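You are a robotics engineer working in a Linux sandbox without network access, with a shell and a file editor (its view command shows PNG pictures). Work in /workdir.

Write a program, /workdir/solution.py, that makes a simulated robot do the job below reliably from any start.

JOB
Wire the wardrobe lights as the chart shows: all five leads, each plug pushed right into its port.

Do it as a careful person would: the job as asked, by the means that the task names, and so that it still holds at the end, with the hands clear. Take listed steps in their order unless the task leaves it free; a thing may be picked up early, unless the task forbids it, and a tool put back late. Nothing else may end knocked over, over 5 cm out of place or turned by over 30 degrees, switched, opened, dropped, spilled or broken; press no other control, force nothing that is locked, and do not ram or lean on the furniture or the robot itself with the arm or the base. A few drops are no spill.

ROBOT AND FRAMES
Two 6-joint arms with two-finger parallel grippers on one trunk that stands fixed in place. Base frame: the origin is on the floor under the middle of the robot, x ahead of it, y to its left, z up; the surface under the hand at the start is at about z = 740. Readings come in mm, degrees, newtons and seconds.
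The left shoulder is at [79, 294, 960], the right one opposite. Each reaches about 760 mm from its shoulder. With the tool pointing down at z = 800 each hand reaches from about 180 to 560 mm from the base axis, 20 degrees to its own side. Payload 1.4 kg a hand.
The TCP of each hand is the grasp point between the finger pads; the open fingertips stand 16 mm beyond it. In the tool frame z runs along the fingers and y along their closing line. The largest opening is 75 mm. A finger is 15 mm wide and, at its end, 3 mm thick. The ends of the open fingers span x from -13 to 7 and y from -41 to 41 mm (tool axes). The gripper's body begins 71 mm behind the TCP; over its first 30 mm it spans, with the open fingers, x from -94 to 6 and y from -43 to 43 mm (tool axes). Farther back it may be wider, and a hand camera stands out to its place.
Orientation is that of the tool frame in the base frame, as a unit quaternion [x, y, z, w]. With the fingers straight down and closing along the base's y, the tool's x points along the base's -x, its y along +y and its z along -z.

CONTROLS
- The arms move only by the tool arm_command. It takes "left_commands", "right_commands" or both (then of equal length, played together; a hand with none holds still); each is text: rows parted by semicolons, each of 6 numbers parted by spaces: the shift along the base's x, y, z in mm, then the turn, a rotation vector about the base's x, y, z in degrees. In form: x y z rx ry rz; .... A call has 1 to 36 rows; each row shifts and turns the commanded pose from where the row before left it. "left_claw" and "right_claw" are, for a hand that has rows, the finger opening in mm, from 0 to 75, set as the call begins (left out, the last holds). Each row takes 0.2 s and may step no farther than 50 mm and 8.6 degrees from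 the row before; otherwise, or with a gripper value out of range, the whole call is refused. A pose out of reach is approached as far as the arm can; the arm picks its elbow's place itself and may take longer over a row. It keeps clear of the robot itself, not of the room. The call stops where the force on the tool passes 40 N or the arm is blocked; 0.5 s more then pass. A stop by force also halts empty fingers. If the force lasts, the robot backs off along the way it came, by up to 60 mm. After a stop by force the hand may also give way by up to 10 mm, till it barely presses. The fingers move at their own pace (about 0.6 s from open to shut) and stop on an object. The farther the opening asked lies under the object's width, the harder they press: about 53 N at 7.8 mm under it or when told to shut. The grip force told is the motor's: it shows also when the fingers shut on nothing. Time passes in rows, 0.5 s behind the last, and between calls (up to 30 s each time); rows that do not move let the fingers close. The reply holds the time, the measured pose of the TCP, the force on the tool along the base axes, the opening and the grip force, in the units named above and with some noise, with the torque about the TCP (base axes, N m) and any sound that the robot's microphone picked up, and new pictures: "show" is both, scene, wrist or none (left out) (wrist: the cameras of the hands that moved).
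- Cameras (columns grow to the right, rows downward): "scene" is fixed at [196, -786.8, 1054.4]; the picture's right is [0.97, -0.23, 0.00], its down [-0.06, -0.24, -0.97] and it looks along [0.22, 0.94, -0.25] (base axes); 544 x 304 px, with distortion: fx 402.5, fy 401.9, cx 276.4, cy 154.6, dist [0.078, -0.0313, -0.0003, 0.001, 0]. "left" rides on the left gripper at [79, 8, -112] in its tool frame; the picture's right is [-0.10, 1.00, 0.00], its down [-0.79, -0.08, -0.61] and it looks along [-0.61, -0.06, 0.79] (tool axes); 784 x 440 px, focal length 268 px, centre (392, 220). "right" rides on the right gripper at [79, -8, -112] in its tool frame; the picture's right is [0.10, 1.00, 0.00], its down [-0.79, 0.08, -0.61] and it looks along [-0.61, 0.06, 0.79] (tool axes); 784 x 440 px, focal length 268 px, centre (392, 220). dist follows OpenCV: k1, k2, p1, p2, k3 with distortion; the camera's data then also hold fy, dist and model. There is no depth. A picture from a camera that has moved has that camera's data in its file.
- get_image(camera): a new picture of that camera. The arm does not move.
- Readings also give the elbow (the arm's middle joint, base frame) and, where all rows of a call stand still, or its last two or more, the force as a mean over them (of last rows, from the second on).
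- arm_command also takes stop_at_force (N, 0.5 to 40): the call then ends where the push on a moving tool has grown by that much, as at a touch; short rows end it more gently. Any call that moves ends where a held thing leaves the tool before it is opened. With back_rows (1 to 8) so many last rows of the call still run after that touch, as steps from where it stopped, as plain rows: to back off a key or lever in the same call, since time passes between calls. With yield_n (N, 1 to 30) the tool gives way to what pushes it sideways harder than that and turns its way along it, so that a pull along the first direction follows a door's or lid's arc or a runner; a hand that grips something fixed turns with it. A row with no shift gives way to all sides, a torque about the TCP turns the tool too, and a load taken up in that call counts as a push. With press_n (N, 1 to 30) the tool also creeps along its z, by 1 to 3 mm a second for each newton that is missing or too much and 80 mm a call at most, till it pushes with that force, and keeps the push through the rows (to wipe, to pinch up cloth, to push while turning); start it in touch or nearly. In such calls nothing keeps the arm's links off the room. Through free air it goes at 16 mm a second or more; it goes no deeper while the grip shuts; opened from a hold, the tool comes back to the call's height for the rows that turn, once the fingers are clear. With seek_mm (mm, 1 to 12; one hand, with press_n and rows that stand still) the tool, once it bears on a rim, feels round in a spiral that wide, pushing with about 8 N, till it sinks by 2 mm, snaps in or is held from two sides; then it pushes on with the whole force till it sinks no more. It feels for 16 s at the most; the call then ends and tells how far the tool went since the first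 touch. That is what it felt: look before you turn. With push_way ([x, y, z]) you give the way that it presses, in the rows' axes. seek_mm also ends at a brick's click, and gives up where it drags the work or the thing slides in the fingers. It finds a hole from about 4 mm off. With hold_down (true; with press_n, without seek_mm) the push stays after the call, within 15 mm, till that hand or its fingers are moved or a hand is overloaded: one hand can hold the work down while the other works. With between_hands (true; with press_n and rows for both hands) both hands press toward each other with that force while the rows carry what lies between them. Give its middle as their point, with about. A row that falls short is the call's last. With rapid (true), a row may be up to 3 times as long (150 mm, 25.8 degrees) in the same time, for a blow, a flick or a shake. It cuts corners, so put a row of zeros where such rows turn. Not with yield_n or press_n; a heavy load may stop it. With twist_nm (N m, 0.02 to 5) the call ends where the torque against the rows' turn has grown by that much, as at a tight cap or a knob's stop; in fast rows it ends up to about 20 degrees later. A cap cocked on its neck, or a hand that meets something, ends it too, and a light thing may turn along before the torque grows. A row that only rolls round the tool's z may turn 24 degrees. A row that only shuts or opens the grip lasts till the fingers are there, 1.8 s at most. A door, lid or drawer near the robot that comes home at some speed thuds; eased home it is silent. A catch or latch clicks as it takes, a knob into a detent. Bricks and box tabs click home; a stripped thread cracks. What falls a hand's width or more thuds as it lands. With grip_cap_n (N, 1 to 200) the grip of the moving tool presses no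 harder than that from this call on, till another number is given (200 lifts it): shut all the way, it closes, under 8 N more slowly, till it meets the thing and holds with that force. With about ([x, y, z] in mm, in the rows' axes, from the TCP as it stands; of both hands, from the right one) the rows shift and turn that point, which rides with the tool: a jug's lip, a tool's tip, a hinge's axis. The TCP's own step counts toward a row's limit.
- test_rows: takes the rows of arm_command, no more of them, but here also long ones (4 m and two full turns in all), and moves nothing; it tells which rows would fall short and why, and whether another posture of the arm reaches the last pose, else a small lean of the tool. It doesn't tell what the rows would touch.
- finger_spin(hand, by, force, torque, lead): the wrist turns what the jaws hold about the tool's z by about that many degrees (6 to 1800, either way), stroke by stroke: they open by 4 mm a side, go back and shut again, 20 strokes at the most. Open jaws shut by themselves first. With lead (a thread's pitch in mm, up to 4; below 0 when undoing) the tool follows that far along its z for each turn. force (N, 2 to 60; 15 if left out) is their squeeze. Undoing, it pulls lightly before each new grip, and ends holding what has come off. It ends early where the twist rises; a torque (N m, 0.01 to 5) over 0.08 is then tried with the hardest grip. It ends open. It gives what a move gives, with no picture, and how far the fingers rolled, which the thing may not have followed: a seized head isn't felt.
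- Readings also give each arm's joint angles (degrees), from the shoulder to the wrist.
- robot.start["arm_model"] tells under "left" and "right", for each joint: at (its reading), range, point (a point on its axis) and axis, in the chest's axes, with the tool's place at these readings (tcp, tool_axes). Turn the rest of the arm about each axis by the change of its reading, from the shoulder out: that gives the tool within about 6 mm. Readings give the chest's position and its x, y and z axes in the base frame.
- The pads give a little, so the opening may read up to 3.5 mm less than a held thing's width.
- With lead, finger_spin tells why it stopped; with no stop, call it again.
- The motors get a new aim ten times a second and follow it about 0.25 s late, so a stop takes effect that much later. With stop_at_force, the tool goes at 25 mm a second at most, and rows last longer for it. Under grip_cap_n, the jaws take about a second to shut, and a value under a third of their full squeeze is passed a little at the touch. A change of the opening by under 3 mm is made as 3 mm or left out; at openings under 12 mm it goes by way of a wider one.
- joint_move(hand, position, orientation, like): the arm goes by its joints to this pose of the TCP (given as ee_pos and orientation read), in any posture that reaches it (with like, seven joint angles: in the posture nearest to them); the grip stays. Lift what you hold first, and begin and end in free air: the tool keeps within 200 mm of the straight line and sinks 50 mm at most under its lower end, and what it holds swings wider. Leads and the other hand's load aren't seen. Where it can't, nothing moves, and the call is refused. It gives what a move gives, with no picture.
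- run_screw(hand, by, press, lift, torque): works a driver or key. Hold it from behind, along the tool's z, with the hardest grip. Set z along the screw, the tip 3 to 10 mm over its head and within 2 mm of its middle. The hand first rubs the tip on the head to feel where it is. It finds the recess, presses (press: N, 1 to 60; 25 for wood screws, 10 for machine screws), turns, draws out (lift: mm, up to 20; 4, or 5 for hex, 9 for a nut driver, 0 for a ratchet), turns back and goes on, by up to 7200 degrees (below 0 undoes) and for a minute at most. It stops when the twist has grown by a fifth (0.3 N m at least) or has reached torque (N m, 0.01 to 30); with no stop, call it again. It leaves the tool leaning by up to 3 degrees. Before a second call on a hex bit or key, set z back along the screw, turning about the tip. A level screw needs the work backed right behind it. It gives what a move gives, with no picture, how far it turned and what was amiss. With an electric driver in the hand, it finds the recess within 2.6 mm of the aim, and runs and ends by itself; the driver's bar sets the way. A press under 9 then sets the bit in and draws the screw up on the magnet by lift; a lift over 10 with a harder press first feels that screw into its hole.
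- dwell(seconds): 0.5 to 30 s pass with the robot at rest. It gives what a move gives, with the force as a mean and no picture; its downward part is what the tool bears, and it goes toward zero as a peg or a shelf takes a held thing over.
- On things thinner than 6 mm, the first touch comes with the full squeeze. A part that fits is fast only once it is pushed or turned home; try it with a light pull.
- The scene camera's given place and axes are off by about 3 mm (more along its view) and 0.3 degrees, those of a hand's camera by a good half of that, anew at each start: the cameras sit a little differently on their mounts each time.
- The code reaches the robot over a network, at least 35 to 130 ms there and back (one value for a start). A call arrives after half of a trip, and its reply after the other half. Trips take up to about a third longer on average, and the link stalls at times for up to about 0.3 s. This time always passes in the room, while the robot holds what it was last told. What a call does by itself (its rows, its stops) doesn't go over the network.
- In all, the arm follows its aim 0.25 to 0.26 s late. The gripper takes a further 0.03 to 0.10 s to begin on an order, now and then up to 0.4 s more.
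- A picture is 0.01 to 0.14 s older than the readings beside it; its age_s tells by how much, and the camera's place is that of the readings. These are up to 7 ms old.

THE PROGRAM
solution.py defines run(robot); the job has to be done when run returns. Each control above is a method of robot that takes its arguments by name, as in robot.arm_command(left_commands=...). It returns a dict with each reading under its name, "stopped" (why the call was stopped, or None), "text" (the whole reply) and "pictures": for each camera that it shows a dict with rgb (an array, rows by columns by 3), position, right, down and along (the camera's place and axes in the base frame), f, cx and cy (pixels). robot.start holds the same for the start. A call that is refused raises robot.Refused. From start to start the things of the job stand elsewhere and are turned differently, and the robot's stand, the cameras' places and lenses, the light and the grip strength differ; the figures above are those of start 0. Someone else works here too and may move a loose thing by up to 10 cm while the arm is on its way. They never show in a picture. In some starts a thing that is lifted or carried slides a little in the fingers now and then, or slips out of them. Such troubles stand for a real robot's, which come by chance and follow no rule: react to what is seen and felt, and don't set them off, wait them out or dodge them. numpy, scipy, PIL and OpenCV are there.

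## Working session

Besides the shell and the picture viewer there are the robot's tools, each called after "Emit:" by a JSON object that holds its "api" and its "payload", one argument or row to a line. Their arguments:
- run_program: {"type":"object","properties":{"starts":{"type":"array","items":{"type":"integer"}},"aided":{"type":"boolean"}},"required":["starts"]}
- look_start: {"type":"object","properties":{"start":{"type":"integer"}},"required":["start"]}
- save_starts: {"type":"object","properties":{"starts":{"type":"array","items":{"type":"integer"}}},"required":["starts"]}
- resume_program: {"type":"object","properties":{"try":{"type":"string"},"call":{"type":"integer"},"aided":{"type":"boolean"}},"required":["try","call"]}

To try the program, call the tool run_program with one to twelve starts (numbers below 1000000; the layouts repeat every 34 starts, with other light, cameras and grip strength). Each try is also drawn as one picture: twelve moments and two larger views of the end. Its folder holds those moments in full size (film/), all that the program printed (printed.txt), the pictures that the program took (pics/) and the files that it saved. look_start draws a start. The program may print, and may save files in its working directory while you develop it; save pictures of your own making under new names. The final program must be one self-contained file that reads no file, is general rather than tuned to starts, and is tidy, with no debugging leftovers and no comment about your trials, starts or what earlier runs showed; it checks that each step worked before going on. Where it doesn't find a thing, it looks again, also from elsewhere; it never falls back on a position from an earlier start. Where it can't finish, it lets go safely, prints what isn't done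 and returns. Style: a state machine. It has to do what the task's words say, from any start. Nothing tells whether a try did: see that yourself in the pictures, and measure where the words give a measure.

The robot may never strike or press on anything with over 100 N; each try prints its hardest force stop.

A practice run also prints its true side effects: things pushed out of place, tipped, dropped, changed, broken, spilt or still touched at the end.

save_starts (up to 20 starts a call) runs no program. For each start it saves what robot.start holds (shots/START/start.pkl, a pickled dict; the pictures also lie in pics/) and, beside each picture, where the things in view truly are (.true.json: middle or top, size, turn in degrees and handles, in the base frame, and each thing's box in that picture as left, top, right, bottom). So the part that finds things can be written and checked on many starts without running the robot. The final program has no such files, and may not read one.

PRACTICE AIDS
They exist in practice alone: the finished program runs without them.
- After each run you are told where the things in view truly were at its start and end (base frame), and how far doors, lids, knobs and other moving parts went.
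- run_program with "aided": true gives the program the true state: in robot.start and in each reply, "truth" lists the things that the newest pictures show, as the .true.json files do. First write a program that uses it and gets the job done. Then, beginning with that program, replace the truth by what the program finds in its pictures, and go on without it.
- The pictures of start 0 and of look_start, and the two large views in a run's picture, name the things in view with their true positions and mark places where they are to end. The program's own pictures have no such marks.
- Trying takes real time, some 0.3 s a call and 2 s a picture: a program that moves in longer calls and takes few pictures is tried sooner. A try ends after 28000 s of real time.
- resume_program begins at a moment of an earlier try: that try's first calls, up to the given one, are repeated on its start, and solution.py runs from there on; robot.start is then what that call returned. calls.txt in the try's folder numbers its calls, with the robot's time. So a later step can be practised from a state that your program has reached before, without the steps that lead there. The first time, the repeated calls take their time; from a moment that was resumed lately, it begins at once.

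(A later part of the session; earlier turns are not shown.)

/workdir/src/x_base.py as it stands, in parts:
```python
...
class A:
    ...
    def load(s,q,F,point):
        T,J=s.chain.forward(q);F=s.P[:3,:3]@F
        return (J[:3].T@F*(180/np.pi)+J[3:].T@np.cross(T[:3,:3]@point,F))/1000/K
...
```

```bash
cd /workdir && cat src/x_base.py src/x_exp4.py && cat util.py dev.py show.py mont.py && cat t13.py t12.py
```

```text
import pickle
np.set_printoptions(suppress=True,linewidth=200,precision=1)
DOWN=np.diag([-1.,1,-1])
K=np.array([1.35,1.4,1.35,.22,.22,.22])
H=np.array([.35,.9,.6,.5,.55,.42])
GRIP=np.array([2,0,11.])
def hand_pose(point,tilt=20,yaw=0,grip=GRIP):
    R=turn('z',yaw)@turn('y',-tilt)@DOWN
    return frame(R,np.array(point)-R@grip)
class A:
    def __init__(s,robot,hand,P,log):
        s.robot,s.hand,s.P,s.log=robot,hand,P,log;s.r=robot.start;s.held=None
        s.chain=Chain(robot.start,hand);s.read=tool_reading(s.r,hand);s.aim=s.read.copy();s.err=np.zeros(6);s.doubt=7
    def true(s): return inverse(s.P)@shifted(s.read,s.err)
    def q(s): return np.array(s.r[s.hand+'_joint angles'])[s.chain.moving]
    def tip(s): return apply(s.true()@s.held,TIP)
    def send(s,rows,tag='',**kw):
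        if 'claw' in kw: kw[s.hand+'_claw']=kw.pop('claw')
        kw[s.hand+'_commands']=';'.join(' '.join('%.3f'%v for v in r) for r in rows)
        s.r=r=s.robot.arm_command(**kw)
        for row in rows: s.aim=shifted(s.aim,np.array(row,float))
        s.read=tool_reading(r,s.hand);extra={}
        if r['stopped']: s.aim=s.read.copy()
        pre=s.tip() if s.held is not None else None
        if s.hand in r.get('pictures',{}):
            s.v=v=View(r['pictures'][s.hand],s.read,r[s.hand+'_grip_width'])
            v.pose,sh=locate_camera(v,s.true()@v.mount,s.doubt);s.doubt=3
            s.err=difference(s.P@v.pose@inverse(v.mount),s.read);extra=dict(pose=v.pose,share=sh)
        s.log.append((dict(tag=tag,hand=s.hand,aim=s.aim,true=s.true(),held=s.held,**extra),dict(r)))
        new=[l for l in r['text'].split('\n') if l.strip() and not l.startswith(('left_','right_','chest','t:','pictures','stops so far')) and 'joints allow' not in l]
        T=s.true()
        if s.held is None: pos=('G',apply(T,GRIP))
        else: pos=('tip',s.tip(),'pre',pre,'rot',Rotation.from_matrix((T@s.held)[:3,:3]).as_rotvec(degrees=True))
        print(len(s.log)-1,tag,'t',r['t'],*pos,'F',np.array(r.get(s.hand+'_mean force',r[s.hand+'_force'])),'w',r[s.hand+'_grip_width'],round(extra.get('share',0),2),new or '',file=OUT,flush=True)
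        return r
    def go(s,goal,tag='',speed=25,rest=2,rel=False,**kw):
        g=shifted(s.P@goal,-s.err);d=difference(g,s.read if rel else s.aim)
        n=int(max(1,np.ceil(np.linalg.norm(d[:3])/speed),np.ceil(np.linalg.norm(d[3:])/6)))
        return s.send([d/n]*n+[np.zeros(6)]*rest,tag,**kw)
    def qof(s,goal): return s.chain.solve(shifted(s.P@goal,-s.err),s.q())
    def load(s,q,F,point):
        T,J=s.chain.forward(q);F=s.P[:3,:3]@F
        return (J[:3].T@F*(180/np.pi)+J[3:].T@np.cross(T[:3,:3]@point,F))/1000/K
    def play(s,qs,tag='',rest=2,**kw):
        rows=[];a=s.aim
        for q in qs:
            g=s.chain.forward(q)[0];rows.append(difference(g,a));a=g
        return s.send(rows+[np.zeros(6)]*rest,tag,**kw)
    def ramp(s,t,n):
        qc=s.chain.solve(s.aim,s.q());return [qc+(t-qc)*(k+1)/n for k in range(n)]
    def settle(s,goal,tag='',n=3,**kw):
        q=s.qof(goal)
        return s.play(s.ramp(q,n)+[q+a*H for a in(1.6,-1.45,1.3,-1.15,1,-.85,.7,-.5,.3,0)],tag,**kw)
def run(robot):
    global OUT
    OUT=open('out.txt','w')
    log=[({},dict(robot.start))]
    try: body(robot,log)
    finally: pickle.dump(log,open('log.pkl','wb'))
def panel_of(robot):
    pl=np.array(sorted([t['centre'] for t in robot.start['truth'] if 'plug' in t['name']],key=lambda c:-c[1]))
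    ey=unit(pl[0]-pl[-1]);R=np.stack([np.cross(ey,(0,0,1)),ey,(0,0,1)],1)
    return frame(R,pl[0]-R@(30,365,5))
def pick(L,y,col,tilt=20):
    L.go(hand_pose((27,y,45),tilt),'above',claw=28,show='wrist')
    M,sh=fit_plug(L.v,col,inverse(L.v.pose)@lying(31.5,y,0),ON_PANEL,False,(8,6,4,3,2,1.5));W=L.v.pose@M
    print('plug',W[:3,3],round(sh,2),file=OUT)
    yaw=np.degrees(np.arctan2(W[1,0],W[0,0]));g=apply(W,(-3.5,0,0))
    L.settle(hand_pose(g+(0,0,12),tilt,yaw),'near',show='wrist')
    L.go(hand_pose(g+(0,0,-.5),tilt,yaw),'down',rel=True,speed=4)
    L.send([np.zeros(6)]*4,'shut',claw=0,show='wrist')
    M,sh=fit_plug(L.v,col,inverse(L.v.pose)@W,ON_PANEL,True,(6,4,3,2,1.5))
    L.held=L.v.mount@M
    print('held',L.held[:3,3],round(sh,2),file=OUT)
    L.go(frame(origin=(-3,0,28))@L.true(),'lift')
def at(L,x,y,z): return frame(origin=(x-TIP[0],y,z))@inverse(L.held)
def body(robot,log):
    P=panel_of(robot)
    L,R=A(robot,'left',P,log),A(robot,'right',P,log)
    R.go(hand_pose((-60,-330,200)))
    for y,port,col in[(122,40,'white'),(165,80,'black')]:
        pick(L,y,col)
        L.go(at(L,70,port,32),'carry')
        L.settle(at(L,80,port,17),'front',show='wrist')
        tip=apply(L.held,TIP)
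        for dy,dz in([(4,0),(0,3.5),(0,-3),(-2,0),(0,0)] if port==40 else [(0,0)]):
            L.settle(at(L,86,port+dy,17+dz),f'front{dy,dz}',show='wrist')
            q=L.qof(at(L,90,port+dy,17+dz))
            L.play(L.ramp(q+L.load(q,(3,0,0),tip),4),'touch',show='wrist')
            L.play(L.ramp(q+L.load(q,(6,0,0),tip),3),'6N',show='wrist')
        if L.tip()[0]<91.5:
            for k in range(4):
                q=L.qof(at(L,90,port,17));J=L.chain.forward(q)[1];qs=[]
                for i in range(24):
                    a=i*np.pi/4;rad=1+2*np.sin(i*np.pi/24)
                    dq=np.linalg.solve(J,np.r_[P[:3,:3]@(0,np.cos(a),np.sin(a)),0,0,0]);dv=np.linalg.solve(J,np.r_[P[:3,:3]@(0,-np.sin(a),np.cos(a)),0,0,0])
                    qs.append(q+rad*dq+H*np.sign(dv)+L.load(q,(3,-np.sin(a),np.cos(a)),tip))
                L.play(qs+[q+L.load(q,(4,0,0),tip)],'search',show='wrist')
                if L.tip()[0]>91.5: break
        for F in(8,11,14,17,20,23,26):
            q=L.qof(at(L,min(100,L.tip()[0]+1),port,17))
            r=L.play(L.ramp(q+L.load(q,(F,0,0),tip),3),f'push{F}',show='wrist')
            if r['stopped'] or L.tip()[0]>99.3 and F>=14: break
        L.play(L.ramp(L.qof(at(L,L.tip()[0],port,17)),8),'unload',show='wrist')
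        L.send([np.zeros(6)]*3,'open',claw=24,show='wrist');L.held=None
        L.go(frame(origin=(-8,0,40))@L.true(),'up',speed=10,show='wrist')
import json,pickle,numpy as np,cv2
def things(s):
    T={}
    for c in ['scene','left','right']:
        for t in json.load(open(f'shots/{s}/pics/000_{c}.true.json'))['things']:
            T[(t['name'],tuple(t['centre']))]=t
    return list(T.values())
PY=np.array([365,285,245,165,122,-2,-48,-172,-218,-342.])
def panel_true(s):
    pl=np.array(sorted([t['centre'] for t in things(s%34) if 'plug' in t['name']],key=lambda c:-c[1]))
    A=np.stack([np.ones(10),PY],1)
    a=np.linalg.lstsq(A,pl[:,:2],rcond=None)[0]
    ey=a[1]/np.linalg.norm(a[1]); ex=np.array([ey[1],-ey[0]])
    T=np.eye(4);T[:2,0]=ex;T[:2,1]=ey;T[:2,3]=a[0]-30*ex;T[2,3]=755
    return T
def proj(p,P):
    P=np.asarray(P,float).reshape(-1,3)-np.array(p['position'])
    X=np.stack([P@np.array(p['right']),P@np.array(p['down']),P@np.array(p['along'])],1)
    K=np.array([[p['f'],0,p['cx']-.5],[0,p.get('fy',p['f']),p['cy']-.5],[0,0,1]])
    return cv2.projectPoints(X,np.zeros(3),np.zeros(3),K,np.array(p.get('dist',np.zeros(5)),float))[0].reshape(-1,2)
from lib import *
import lib,pickle,time
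from util import panel_true
from mont import mont
def tcp(r,h): return frame(Rotation.from_quat(r[h+'_orientation']).as_matrix(),r[h+'_ee_pos'])
def views(run):
    for tag,r in pickle.load(open(f'runs/{run}/log.pkl','rb'))[1:]:
        for h,p in r.get('pictures',{}).items():
            if h!='scene': yield h,r,View(p,tcp(r,h),r[h+'_grip_width'])
def draw(v,pts=(),s=2,panel=True):
    im=cv2.resize(v.rgb[...,::-1].astype(np.uint8),None,fx=s,fy=s,interpolation=cv2.INTER_CUBIC)
    cs,_=cv2.findContours(v.gripper,0,1);cv2.drawContours(im,[c*s for c in cs],-1,(255,0,255),1)
    L=[(v.project(panel_outline(v.pose[:3,3]).seen(v,v.pose,4,behind_housings)[0]),(0,255,0))] if panel else []
    for uv,c in L+list(pts):
        for u in uv: cv2.circle(im,tuple((((u+.5)*s-.5)*16).astype(int)),12,c,-1,cv2.LINE_AA,4)
    return im[::-1,::-1].copy()
import sys,pickle,cv2,numpy as np
from zoom import zoom
from mont import mont
L=pickle.load(open(f'runs/{sys.argv[1]}/log.pkl','rb'));ims=[]
for k in map(int,sys.argv[2].split(',')):
    tag,r=L[k]
    for h,p in r['pictures'].items():
        if h=='scene':continue
        im=p['rgb'][::-1,::-1,::-1].copy()
        z=zoom(im,345,170,440,320,4,gain=1.3);cv2.putText(z,f"{k} {tag['tag']}",(5,590),0,.6,(0,255,0),2);ims.append(z)
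mont(ims,'v/a.png',4)
import sys,cv2,numpy as np
def mont(files,out,cols=2,scale=1.0,rot=False):
    ims=[]
    for f in files:
        im=cv2.imread(f) if isinstance(f,str) else f
        if rot: im=im[::-1,::-1]
        if scale!=1: im=cv2.resize(im,None,fx=scale,fy=scale,interpolation=cv2.INTER_CUBIC if scale>1 else cv2.INTER_AREA)
        ims.append(im)
    h=max(i.shape[0] for i in ims);w=max(i.shape[1] for i in ims)
    rows=(len(ims)+cols-1)//cols
    M=np.zeros((rows*h,cols*w,3),np.uint8)
    for k,i in enumerate(ims):
        M[k//cols*h:k//cols*h+i.shape[0],k%cols*w:k%cols*w+i.shape[1]]=i
    cv2.imwrite(out,M)
if __name__=='__main__':
    mont(sys.argv[5:],sys.argv[1],int(sys.argv[2]),float(sys.argv[3]),sys.argv[4]=='1')
from dev import *
np.set_printoptions(suppress=True,linewidth=200,precision=1)
jobs=[(122,40),(165,80),(245,180),(365,320),(285,220),(-2,-140),(-48,0),(-342,-330),(-218,-40),(-172,-235)]
class R: pass
for s in (14,15,11,5,24,8,28,22,21,1,29,23,17,19,32,0):
    r=R();r.start=pickle.load(open(f'shots/{s}/start.pkl','rb'));rig=Rig(r);rig.panel=panel_true(s);line=f'{s:2d} {rig.panel[:2,3].round()} '
    for y,p in jobs:
        txt=''
        for a in rig.arms:
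            ok=[t for t in(5,10,15,20,25,30,35) if all(a.posture(hand_at(g,t)) is not None for g in((25,y,5),(25,y,55),(72,p,17),(62,p,55)))]
            if ok: txt+=f'{a.hand[0]}{ok[0]}-{ok[-1]} '
        line+=txt.ljust(14)+'|'
    print(line)
from dev import *
from util import PY
np.set_printoptions(suppress=True,linewidth=200,precision=1)
poses=pickle.load(open('startposes.pkl','rb'))
for s in range(34):
    r=pickle.load(open(f'shots/{s}/start.pkl','rb'))
    for h in('left','right'):
        v=View(r['pictures'][h],tcp(r,h),75);v.pose=poses[s,h][0]
        if not v.sees(v.project(np.array([[-130,-110,0],[30,-110,0.]]))).all():continue
        p=Plan(v);f=find_plugs(p,'white');print(s,h,np.array([m for m,_ in f]).round(2)*100)
        pl=sorted([W for m,W in f[:6]],key=lambda W:-W[1,3])
        for i in range(0,len(pl),2):
            lib.DEBUG.clear();t=time.time();c=follow_cord(p,pl,i);j=c.argmin()
            print('   ',round(pl[i][1,3]),c,min(lib.DEBUG[20:],key=lambda d:d[1][j])[0],round(time.time()-t,2))
```

View /workdir/start0/pics/000_scene.png

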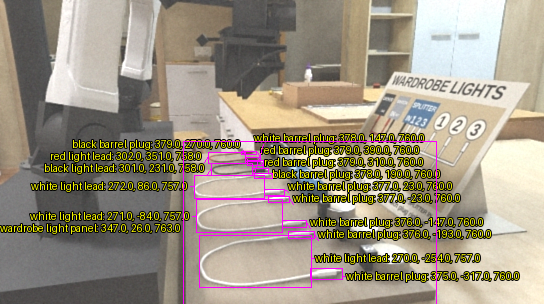

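View /workdir/start0/pics/000_right.png

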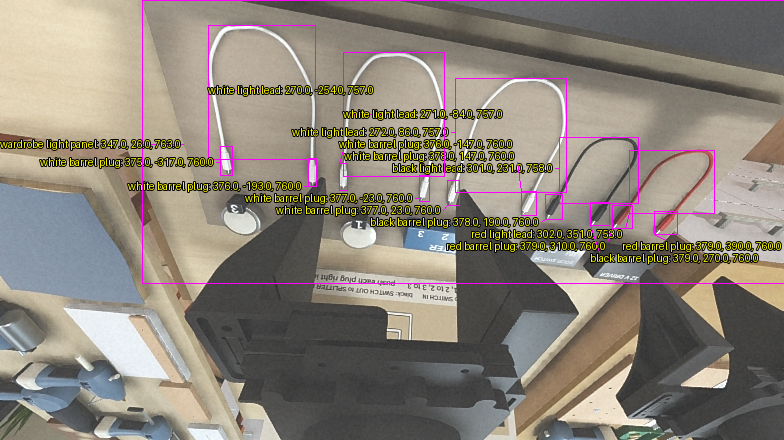

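View /workdir/start0/pics/000_left.png

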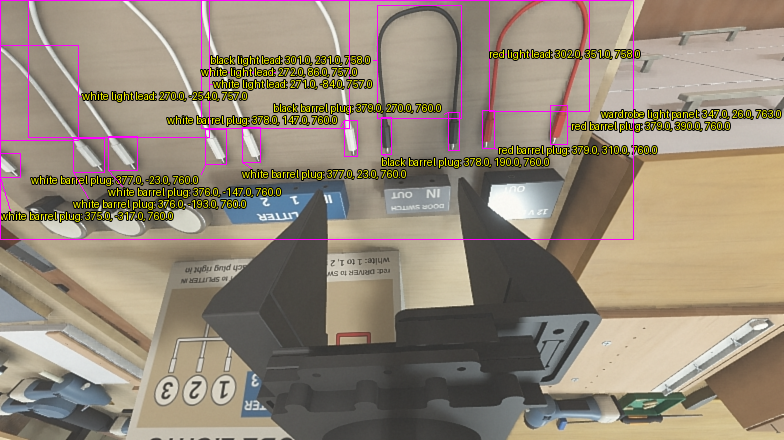

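```bash
cd /workdir && ls runs && ls runs/009_start0 && ls runs/009_start0/pics | head -8 && cat runs/009_start0/pics/$(ls runs/009_start0/pics | grep json | sed -n 8p) | head -c 900; echo; head -5 runs/009_start0/calls.txt | cut -c1-300; python3 - <<'E'
import pickle
L=pickle.load(open('runs/009_start0/log.pkl','rb'))
print(L[5][1]['text']); print(list(L[5][1].keys()))
for t,r in L:
    if r.get('stopped'): print(r['stopped'],'|',r['text'][:400]); break
E
cat runs/009_start0/out.txt | cut -c1-230 | tail -32; df -h /workdir | tail -1; du -sh runs
```

```text
002_start1
004_start0
005_start0
005_start1
005_start14
006_start0
007_start0
007_start11
008_start0
009_start0
010_start0
calls.txt
film
film.png
log.pkl
out.txt
pics
printed.txt
solution.py
000_left.json
000_left.png
000_right.json
000_right.png
000_scene.json
000_scene.png
002_left.json
002_left.png
{"position": [296.1, 78.8, 865.3], "right": [0.1179, 0.9922, 0.042], "down": [0.5332, -0.0989, 0.8402], "along": [0.8378, -0.0766, -0.5406], "f": 267.9, "cx": 392.0, "cy": 220.0, "age_s": 0.036}
1 3.0 s arm_command
2 5.4 s arm_command
3 9.3 s arm_command
4 11.2 s arm_command
5 12.8 s arm_command
t: 12.8
left_ee_pos: [379.1, 145.1, 775.0]
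left_orientation: [0.01, 0.985, 0.002, 0.174]
left_force: [0.2, 0.0, 1.2]
left_mean force: [0.16, -0.07, 1.07]
left_torque: [0.01, 0.01, 0.04]
left_grip_width: 9.3
left_gripper_force: 52.8
left_joint angles: [27.2, 27.1, 0.0, 121.7, 13.3, 99.1, 24.5]
left_elbow: [185.1, 236.2, 1195.1]
right_ee_pos: [282.4, -303.4, 967.0]
right_orientation: [0.005, 0.985, -0.002, 0.17]
right_force: [1.4, -0.3, 0.1]
right_mean force: [1.19, 0.69, 0.71]
right_torque: [-0.01, 0.05, -0.05]
right_grip_width: 75.1
right_gripper_force: 0.1
right_joint angles: [-0.8, -19.7, 0.0, 123.6, 56.5, 90.1, -0.3]
right_elbow: [-9.0, -299.0, 1209.0]
left joints allow a turn about the tool's z of: [150.0, -90.0]
chest position: [-0.2, -0.1, 960.0]
chest axes: [[1.0, 0.0, 0.0], [0.0, 1.0, 0.0], [0.0, 0.0, 1.0]]
['stopped', 'text', 't', 'left_ee_pos', 'left_orientation', 'left_force', 'left_mean force', 'left_torque', 'left_grip_width', 'left_gripper_force', 'left_joint angles', 'left_elbow', 'right_ee_pos', 'right_orientation', 'right_force', 'right_mean force', 'right_torque', 'right_grip_width', 'right_gripper_force', 'right_joint angles', 'right_elbow', "left joints allow a turn about the tool's z of", 'chest position', 'chest axes', 'truth', 'pictures']
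stopped in row 5 (left hand): the arm was blocked; the commanded pose is now the measured one | t: 65.0
left_ee_pos: [435.0, 66.8, 789.9]
left_orientation: [0.0, 0.983, -0.007, 0.185]
left_force: [-0.5, -0.7, -3.5]
left_mean force: [-16.14, 1.55, -4.75]
left_torque: [0.08, 0.0, -0.03]
left_grip_width: 9.6
left_gripper_force: 53.1
left_joint angles: [33.0, 39.0, 0.0, 96.8, 25.6, 100.7, 31.3]
left_elbow: [216.0, 197.9, 1165.0]
right_ee_pos: [281.5, -303.9, 965.7]
right_orientation: [0.006, 0.9
19 touch t 47.1 tip [90.4 40.3 16.4] pre [92.1 41.9 16.8] rot [ 0.3 -0.4  0.3] F [-3.8  2.7 -1.7] w 9.6 0.6 
20 6N t 48.8 tip [91.2 40.2 16.9] pre [92.1 40.5 16.9] rot [ 0.4 -0.3  0.3] F [-6.5  2.7 -2.3] w 9.6 0.6 
21 front(0, 0) t 52.5 tip [86.  41.5 14.2] pre [83.9 40.3 13.9] rot [0.1 0.3 0.1] F [-0.6  0.8 -0.5] w 9.6 0.6 
22 touch t 54.4 tip [90.6 40.2 16.6] pre [91.8 41.5 16.8] rot [ 0.  -0.6  0.3] F [-4.   1.4 -1.1] w 9.6 0.61 
23 6N t 56.1 tip [91.9 40.5 16.6] pre [92.5 40.4 16.9] rot [ 0.2 -0.7  0.2] F [-5.1  1.5 -2. ] w 9.6 0.59 
24 push8 t 57.8 tip [93.  40.6 16.6] pre [94.  40.8 16.7] rot [ 0.  -0.2  0.3] F [-9.6  1.6 -2.2] w 9.6 0.61 
25 push11 t 59.5 tip [94.4 40.6 16.7] pre [95.3 40.9 16.9] rot [-0.1 -0.3  0.3] F [-9.7  0.2 -3.3] w 9.6 0.61 
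26 push14 t 61.2 tip [95.6 40.5 16.7] pre [96.6 40.8 16.9] rot [ 0.  -0.2  0.2] F [-14.1   0.9  -2. ] w 9.6 0.63 
27 push17 t 62.8 tip [95.9 40.4 16.6] pre [96.9 40.8 17. ] rot [-0.2  0.1  0.2] F [-17.2   1.4  -4.5] w 9.6 0.61 
28 push20 t 65.0 tip [98.5 40.7 19.3] pre [105.3  40.   17.8] rot [-1.2 -1.5  1.1] F [-16.1   1.6  -4.8] w 9.6 0.59 ['stopped in row 5 (left hand): the arm was blocked; the commanded pose is now the measured one']
29 unload t 67.7 tip [98.6 40.8 19.3] pre [98.2 40.3 18.9] rot [-0.5 -0.6  0.6] F [-4.1  1.6  0.3] w 9.6 0.6 
30 open t 69.6 tip [98.4 40.8 19.2] pre [98.1 40.6 19.4] rot [-0.4 -0.6  0.7] F [ 0.6 -0.4  0.3] w 23.5 0.59 
31 up t 71.7 G [71.1 45.4 55. ] F [ 0.4  0.2 -1.7] w 23.5 0.63 
32 above t 73.9 G [ 30.1 163.3  45.6] F [ 1.9 -1.4 -0.6] w 27.5 0.62 
plug [ 29.6 165.2   5.5] 0.8
33 near t 77.6 G [ 30.7 164.6  19.2] F [ 0.5 -0.1 -0.3] w 27.5 0.61 
34 down t 79.5 G [ 29.3 164.8   9.3] F [ 0.1 -0.2  1.3] w 27.5 0 
35 shut t 81.1 G [ 28.6 165.    9.3] F [ 0.1 -0.2  0.7] w 9.6 0.62 
held [ 2.  -0.2 15. ] 0.73
36 lift t 82.6 tip [ 48.9 166.6  28.3] pre [ 48.9 166.6  28.3] rot [ 0.4 -0.1  0.7] F [ 0.   0.8 -1.1] w 9.6 0 
37 carry t 84.4 tip [72.7 82.  36.7] pre [72.7 82.  36.7] rot [-0.3 -1.3  0.6] F [-2.1  1.8  0.5] w 9.6 0 
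38 front t 88.0 tip [82.  82.2 16.4] pre [82.2 82.2 17.9] rot [ 0.4 -0.9  0.3] F [-1.7  1.2 -0.4] w 9.6 0.56 
39 front(0, 0) t 91.7 tip [88.8 81.4 16.9] pre [88.8 81.3 17.1] rot [ 0.2 -0.8  0.3] F [ 0.3 -0.6 -0.4] w 9.6 0.57 
40 touch t 93.6 tip [91.  80.2 17.7] pre [92.3 81.2 17.8] rot [ 0.2 -1.1  0.5] F [-4.8  1.6 -2.8] w 9.6 0.54 
41 6N t 95.3 tip [92.2 79.9 17.9] pre [92.9 80.1 18.2] rot [ 0.2 -1.1  0.4] F [-7.1  2.  -1.4] w 9.6 0.55 
42 push8 t 97.0 tip [93.8 80.7 17.5] pre [94.7 80.5 17.9] rot [ 0.3 -0.9  0.3] F [-9.9  1.5 -2.7] w 9.6 0.56 
43 push11 t 98.6 tip [94.6 80.3 17.8] pre [95.4 80.8 17.7] rot [ 0.2 -0.8  0.4] F [-13.1   1.   -1.1] w 9.6 0.56 
44 push14 t 100.3 tip [95.4 80.2 17.6] pre [96.5 80.4 18.3] rot [ 0.1 -0.6  0.4] F [-15.9   1.5  -2.3] w 9.6 0.56 
45 push17 t 102.6 tip [99.7 80.3 18.5] pre [99.5 79.3 17.1] rot [-0.4 -1.1  0.9] F [-16.2   1.3  -3.6] w 9.6 0.55 ['heard: snap', 'stopped in row 5 (left hand): the arm was blocked; the commanded pose is now the measured one']
46 unload t 105.3 tip [99.6 80.5 18.5] pre [99.6 80.3 18.3] rot [-0.1 -0.6  0.7] F [-1.3 -0.1 -0.6] w 9.6 0.56 
47 open t 106.8 tip [99.7 80.7 18.6] pre [99.7 80.6 18.5] rot [-0.2 -0.5  0.5] F [-1.5 -0.1  0.1] w 23.5 0.55 
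48 up t 108.9 G [68.6 85.3 54.9] F [-0.1  0.7 -1.2] w 23.5 0.59 
/dev/vda        252G  2.8G   79G   4% /
295M	runs
```

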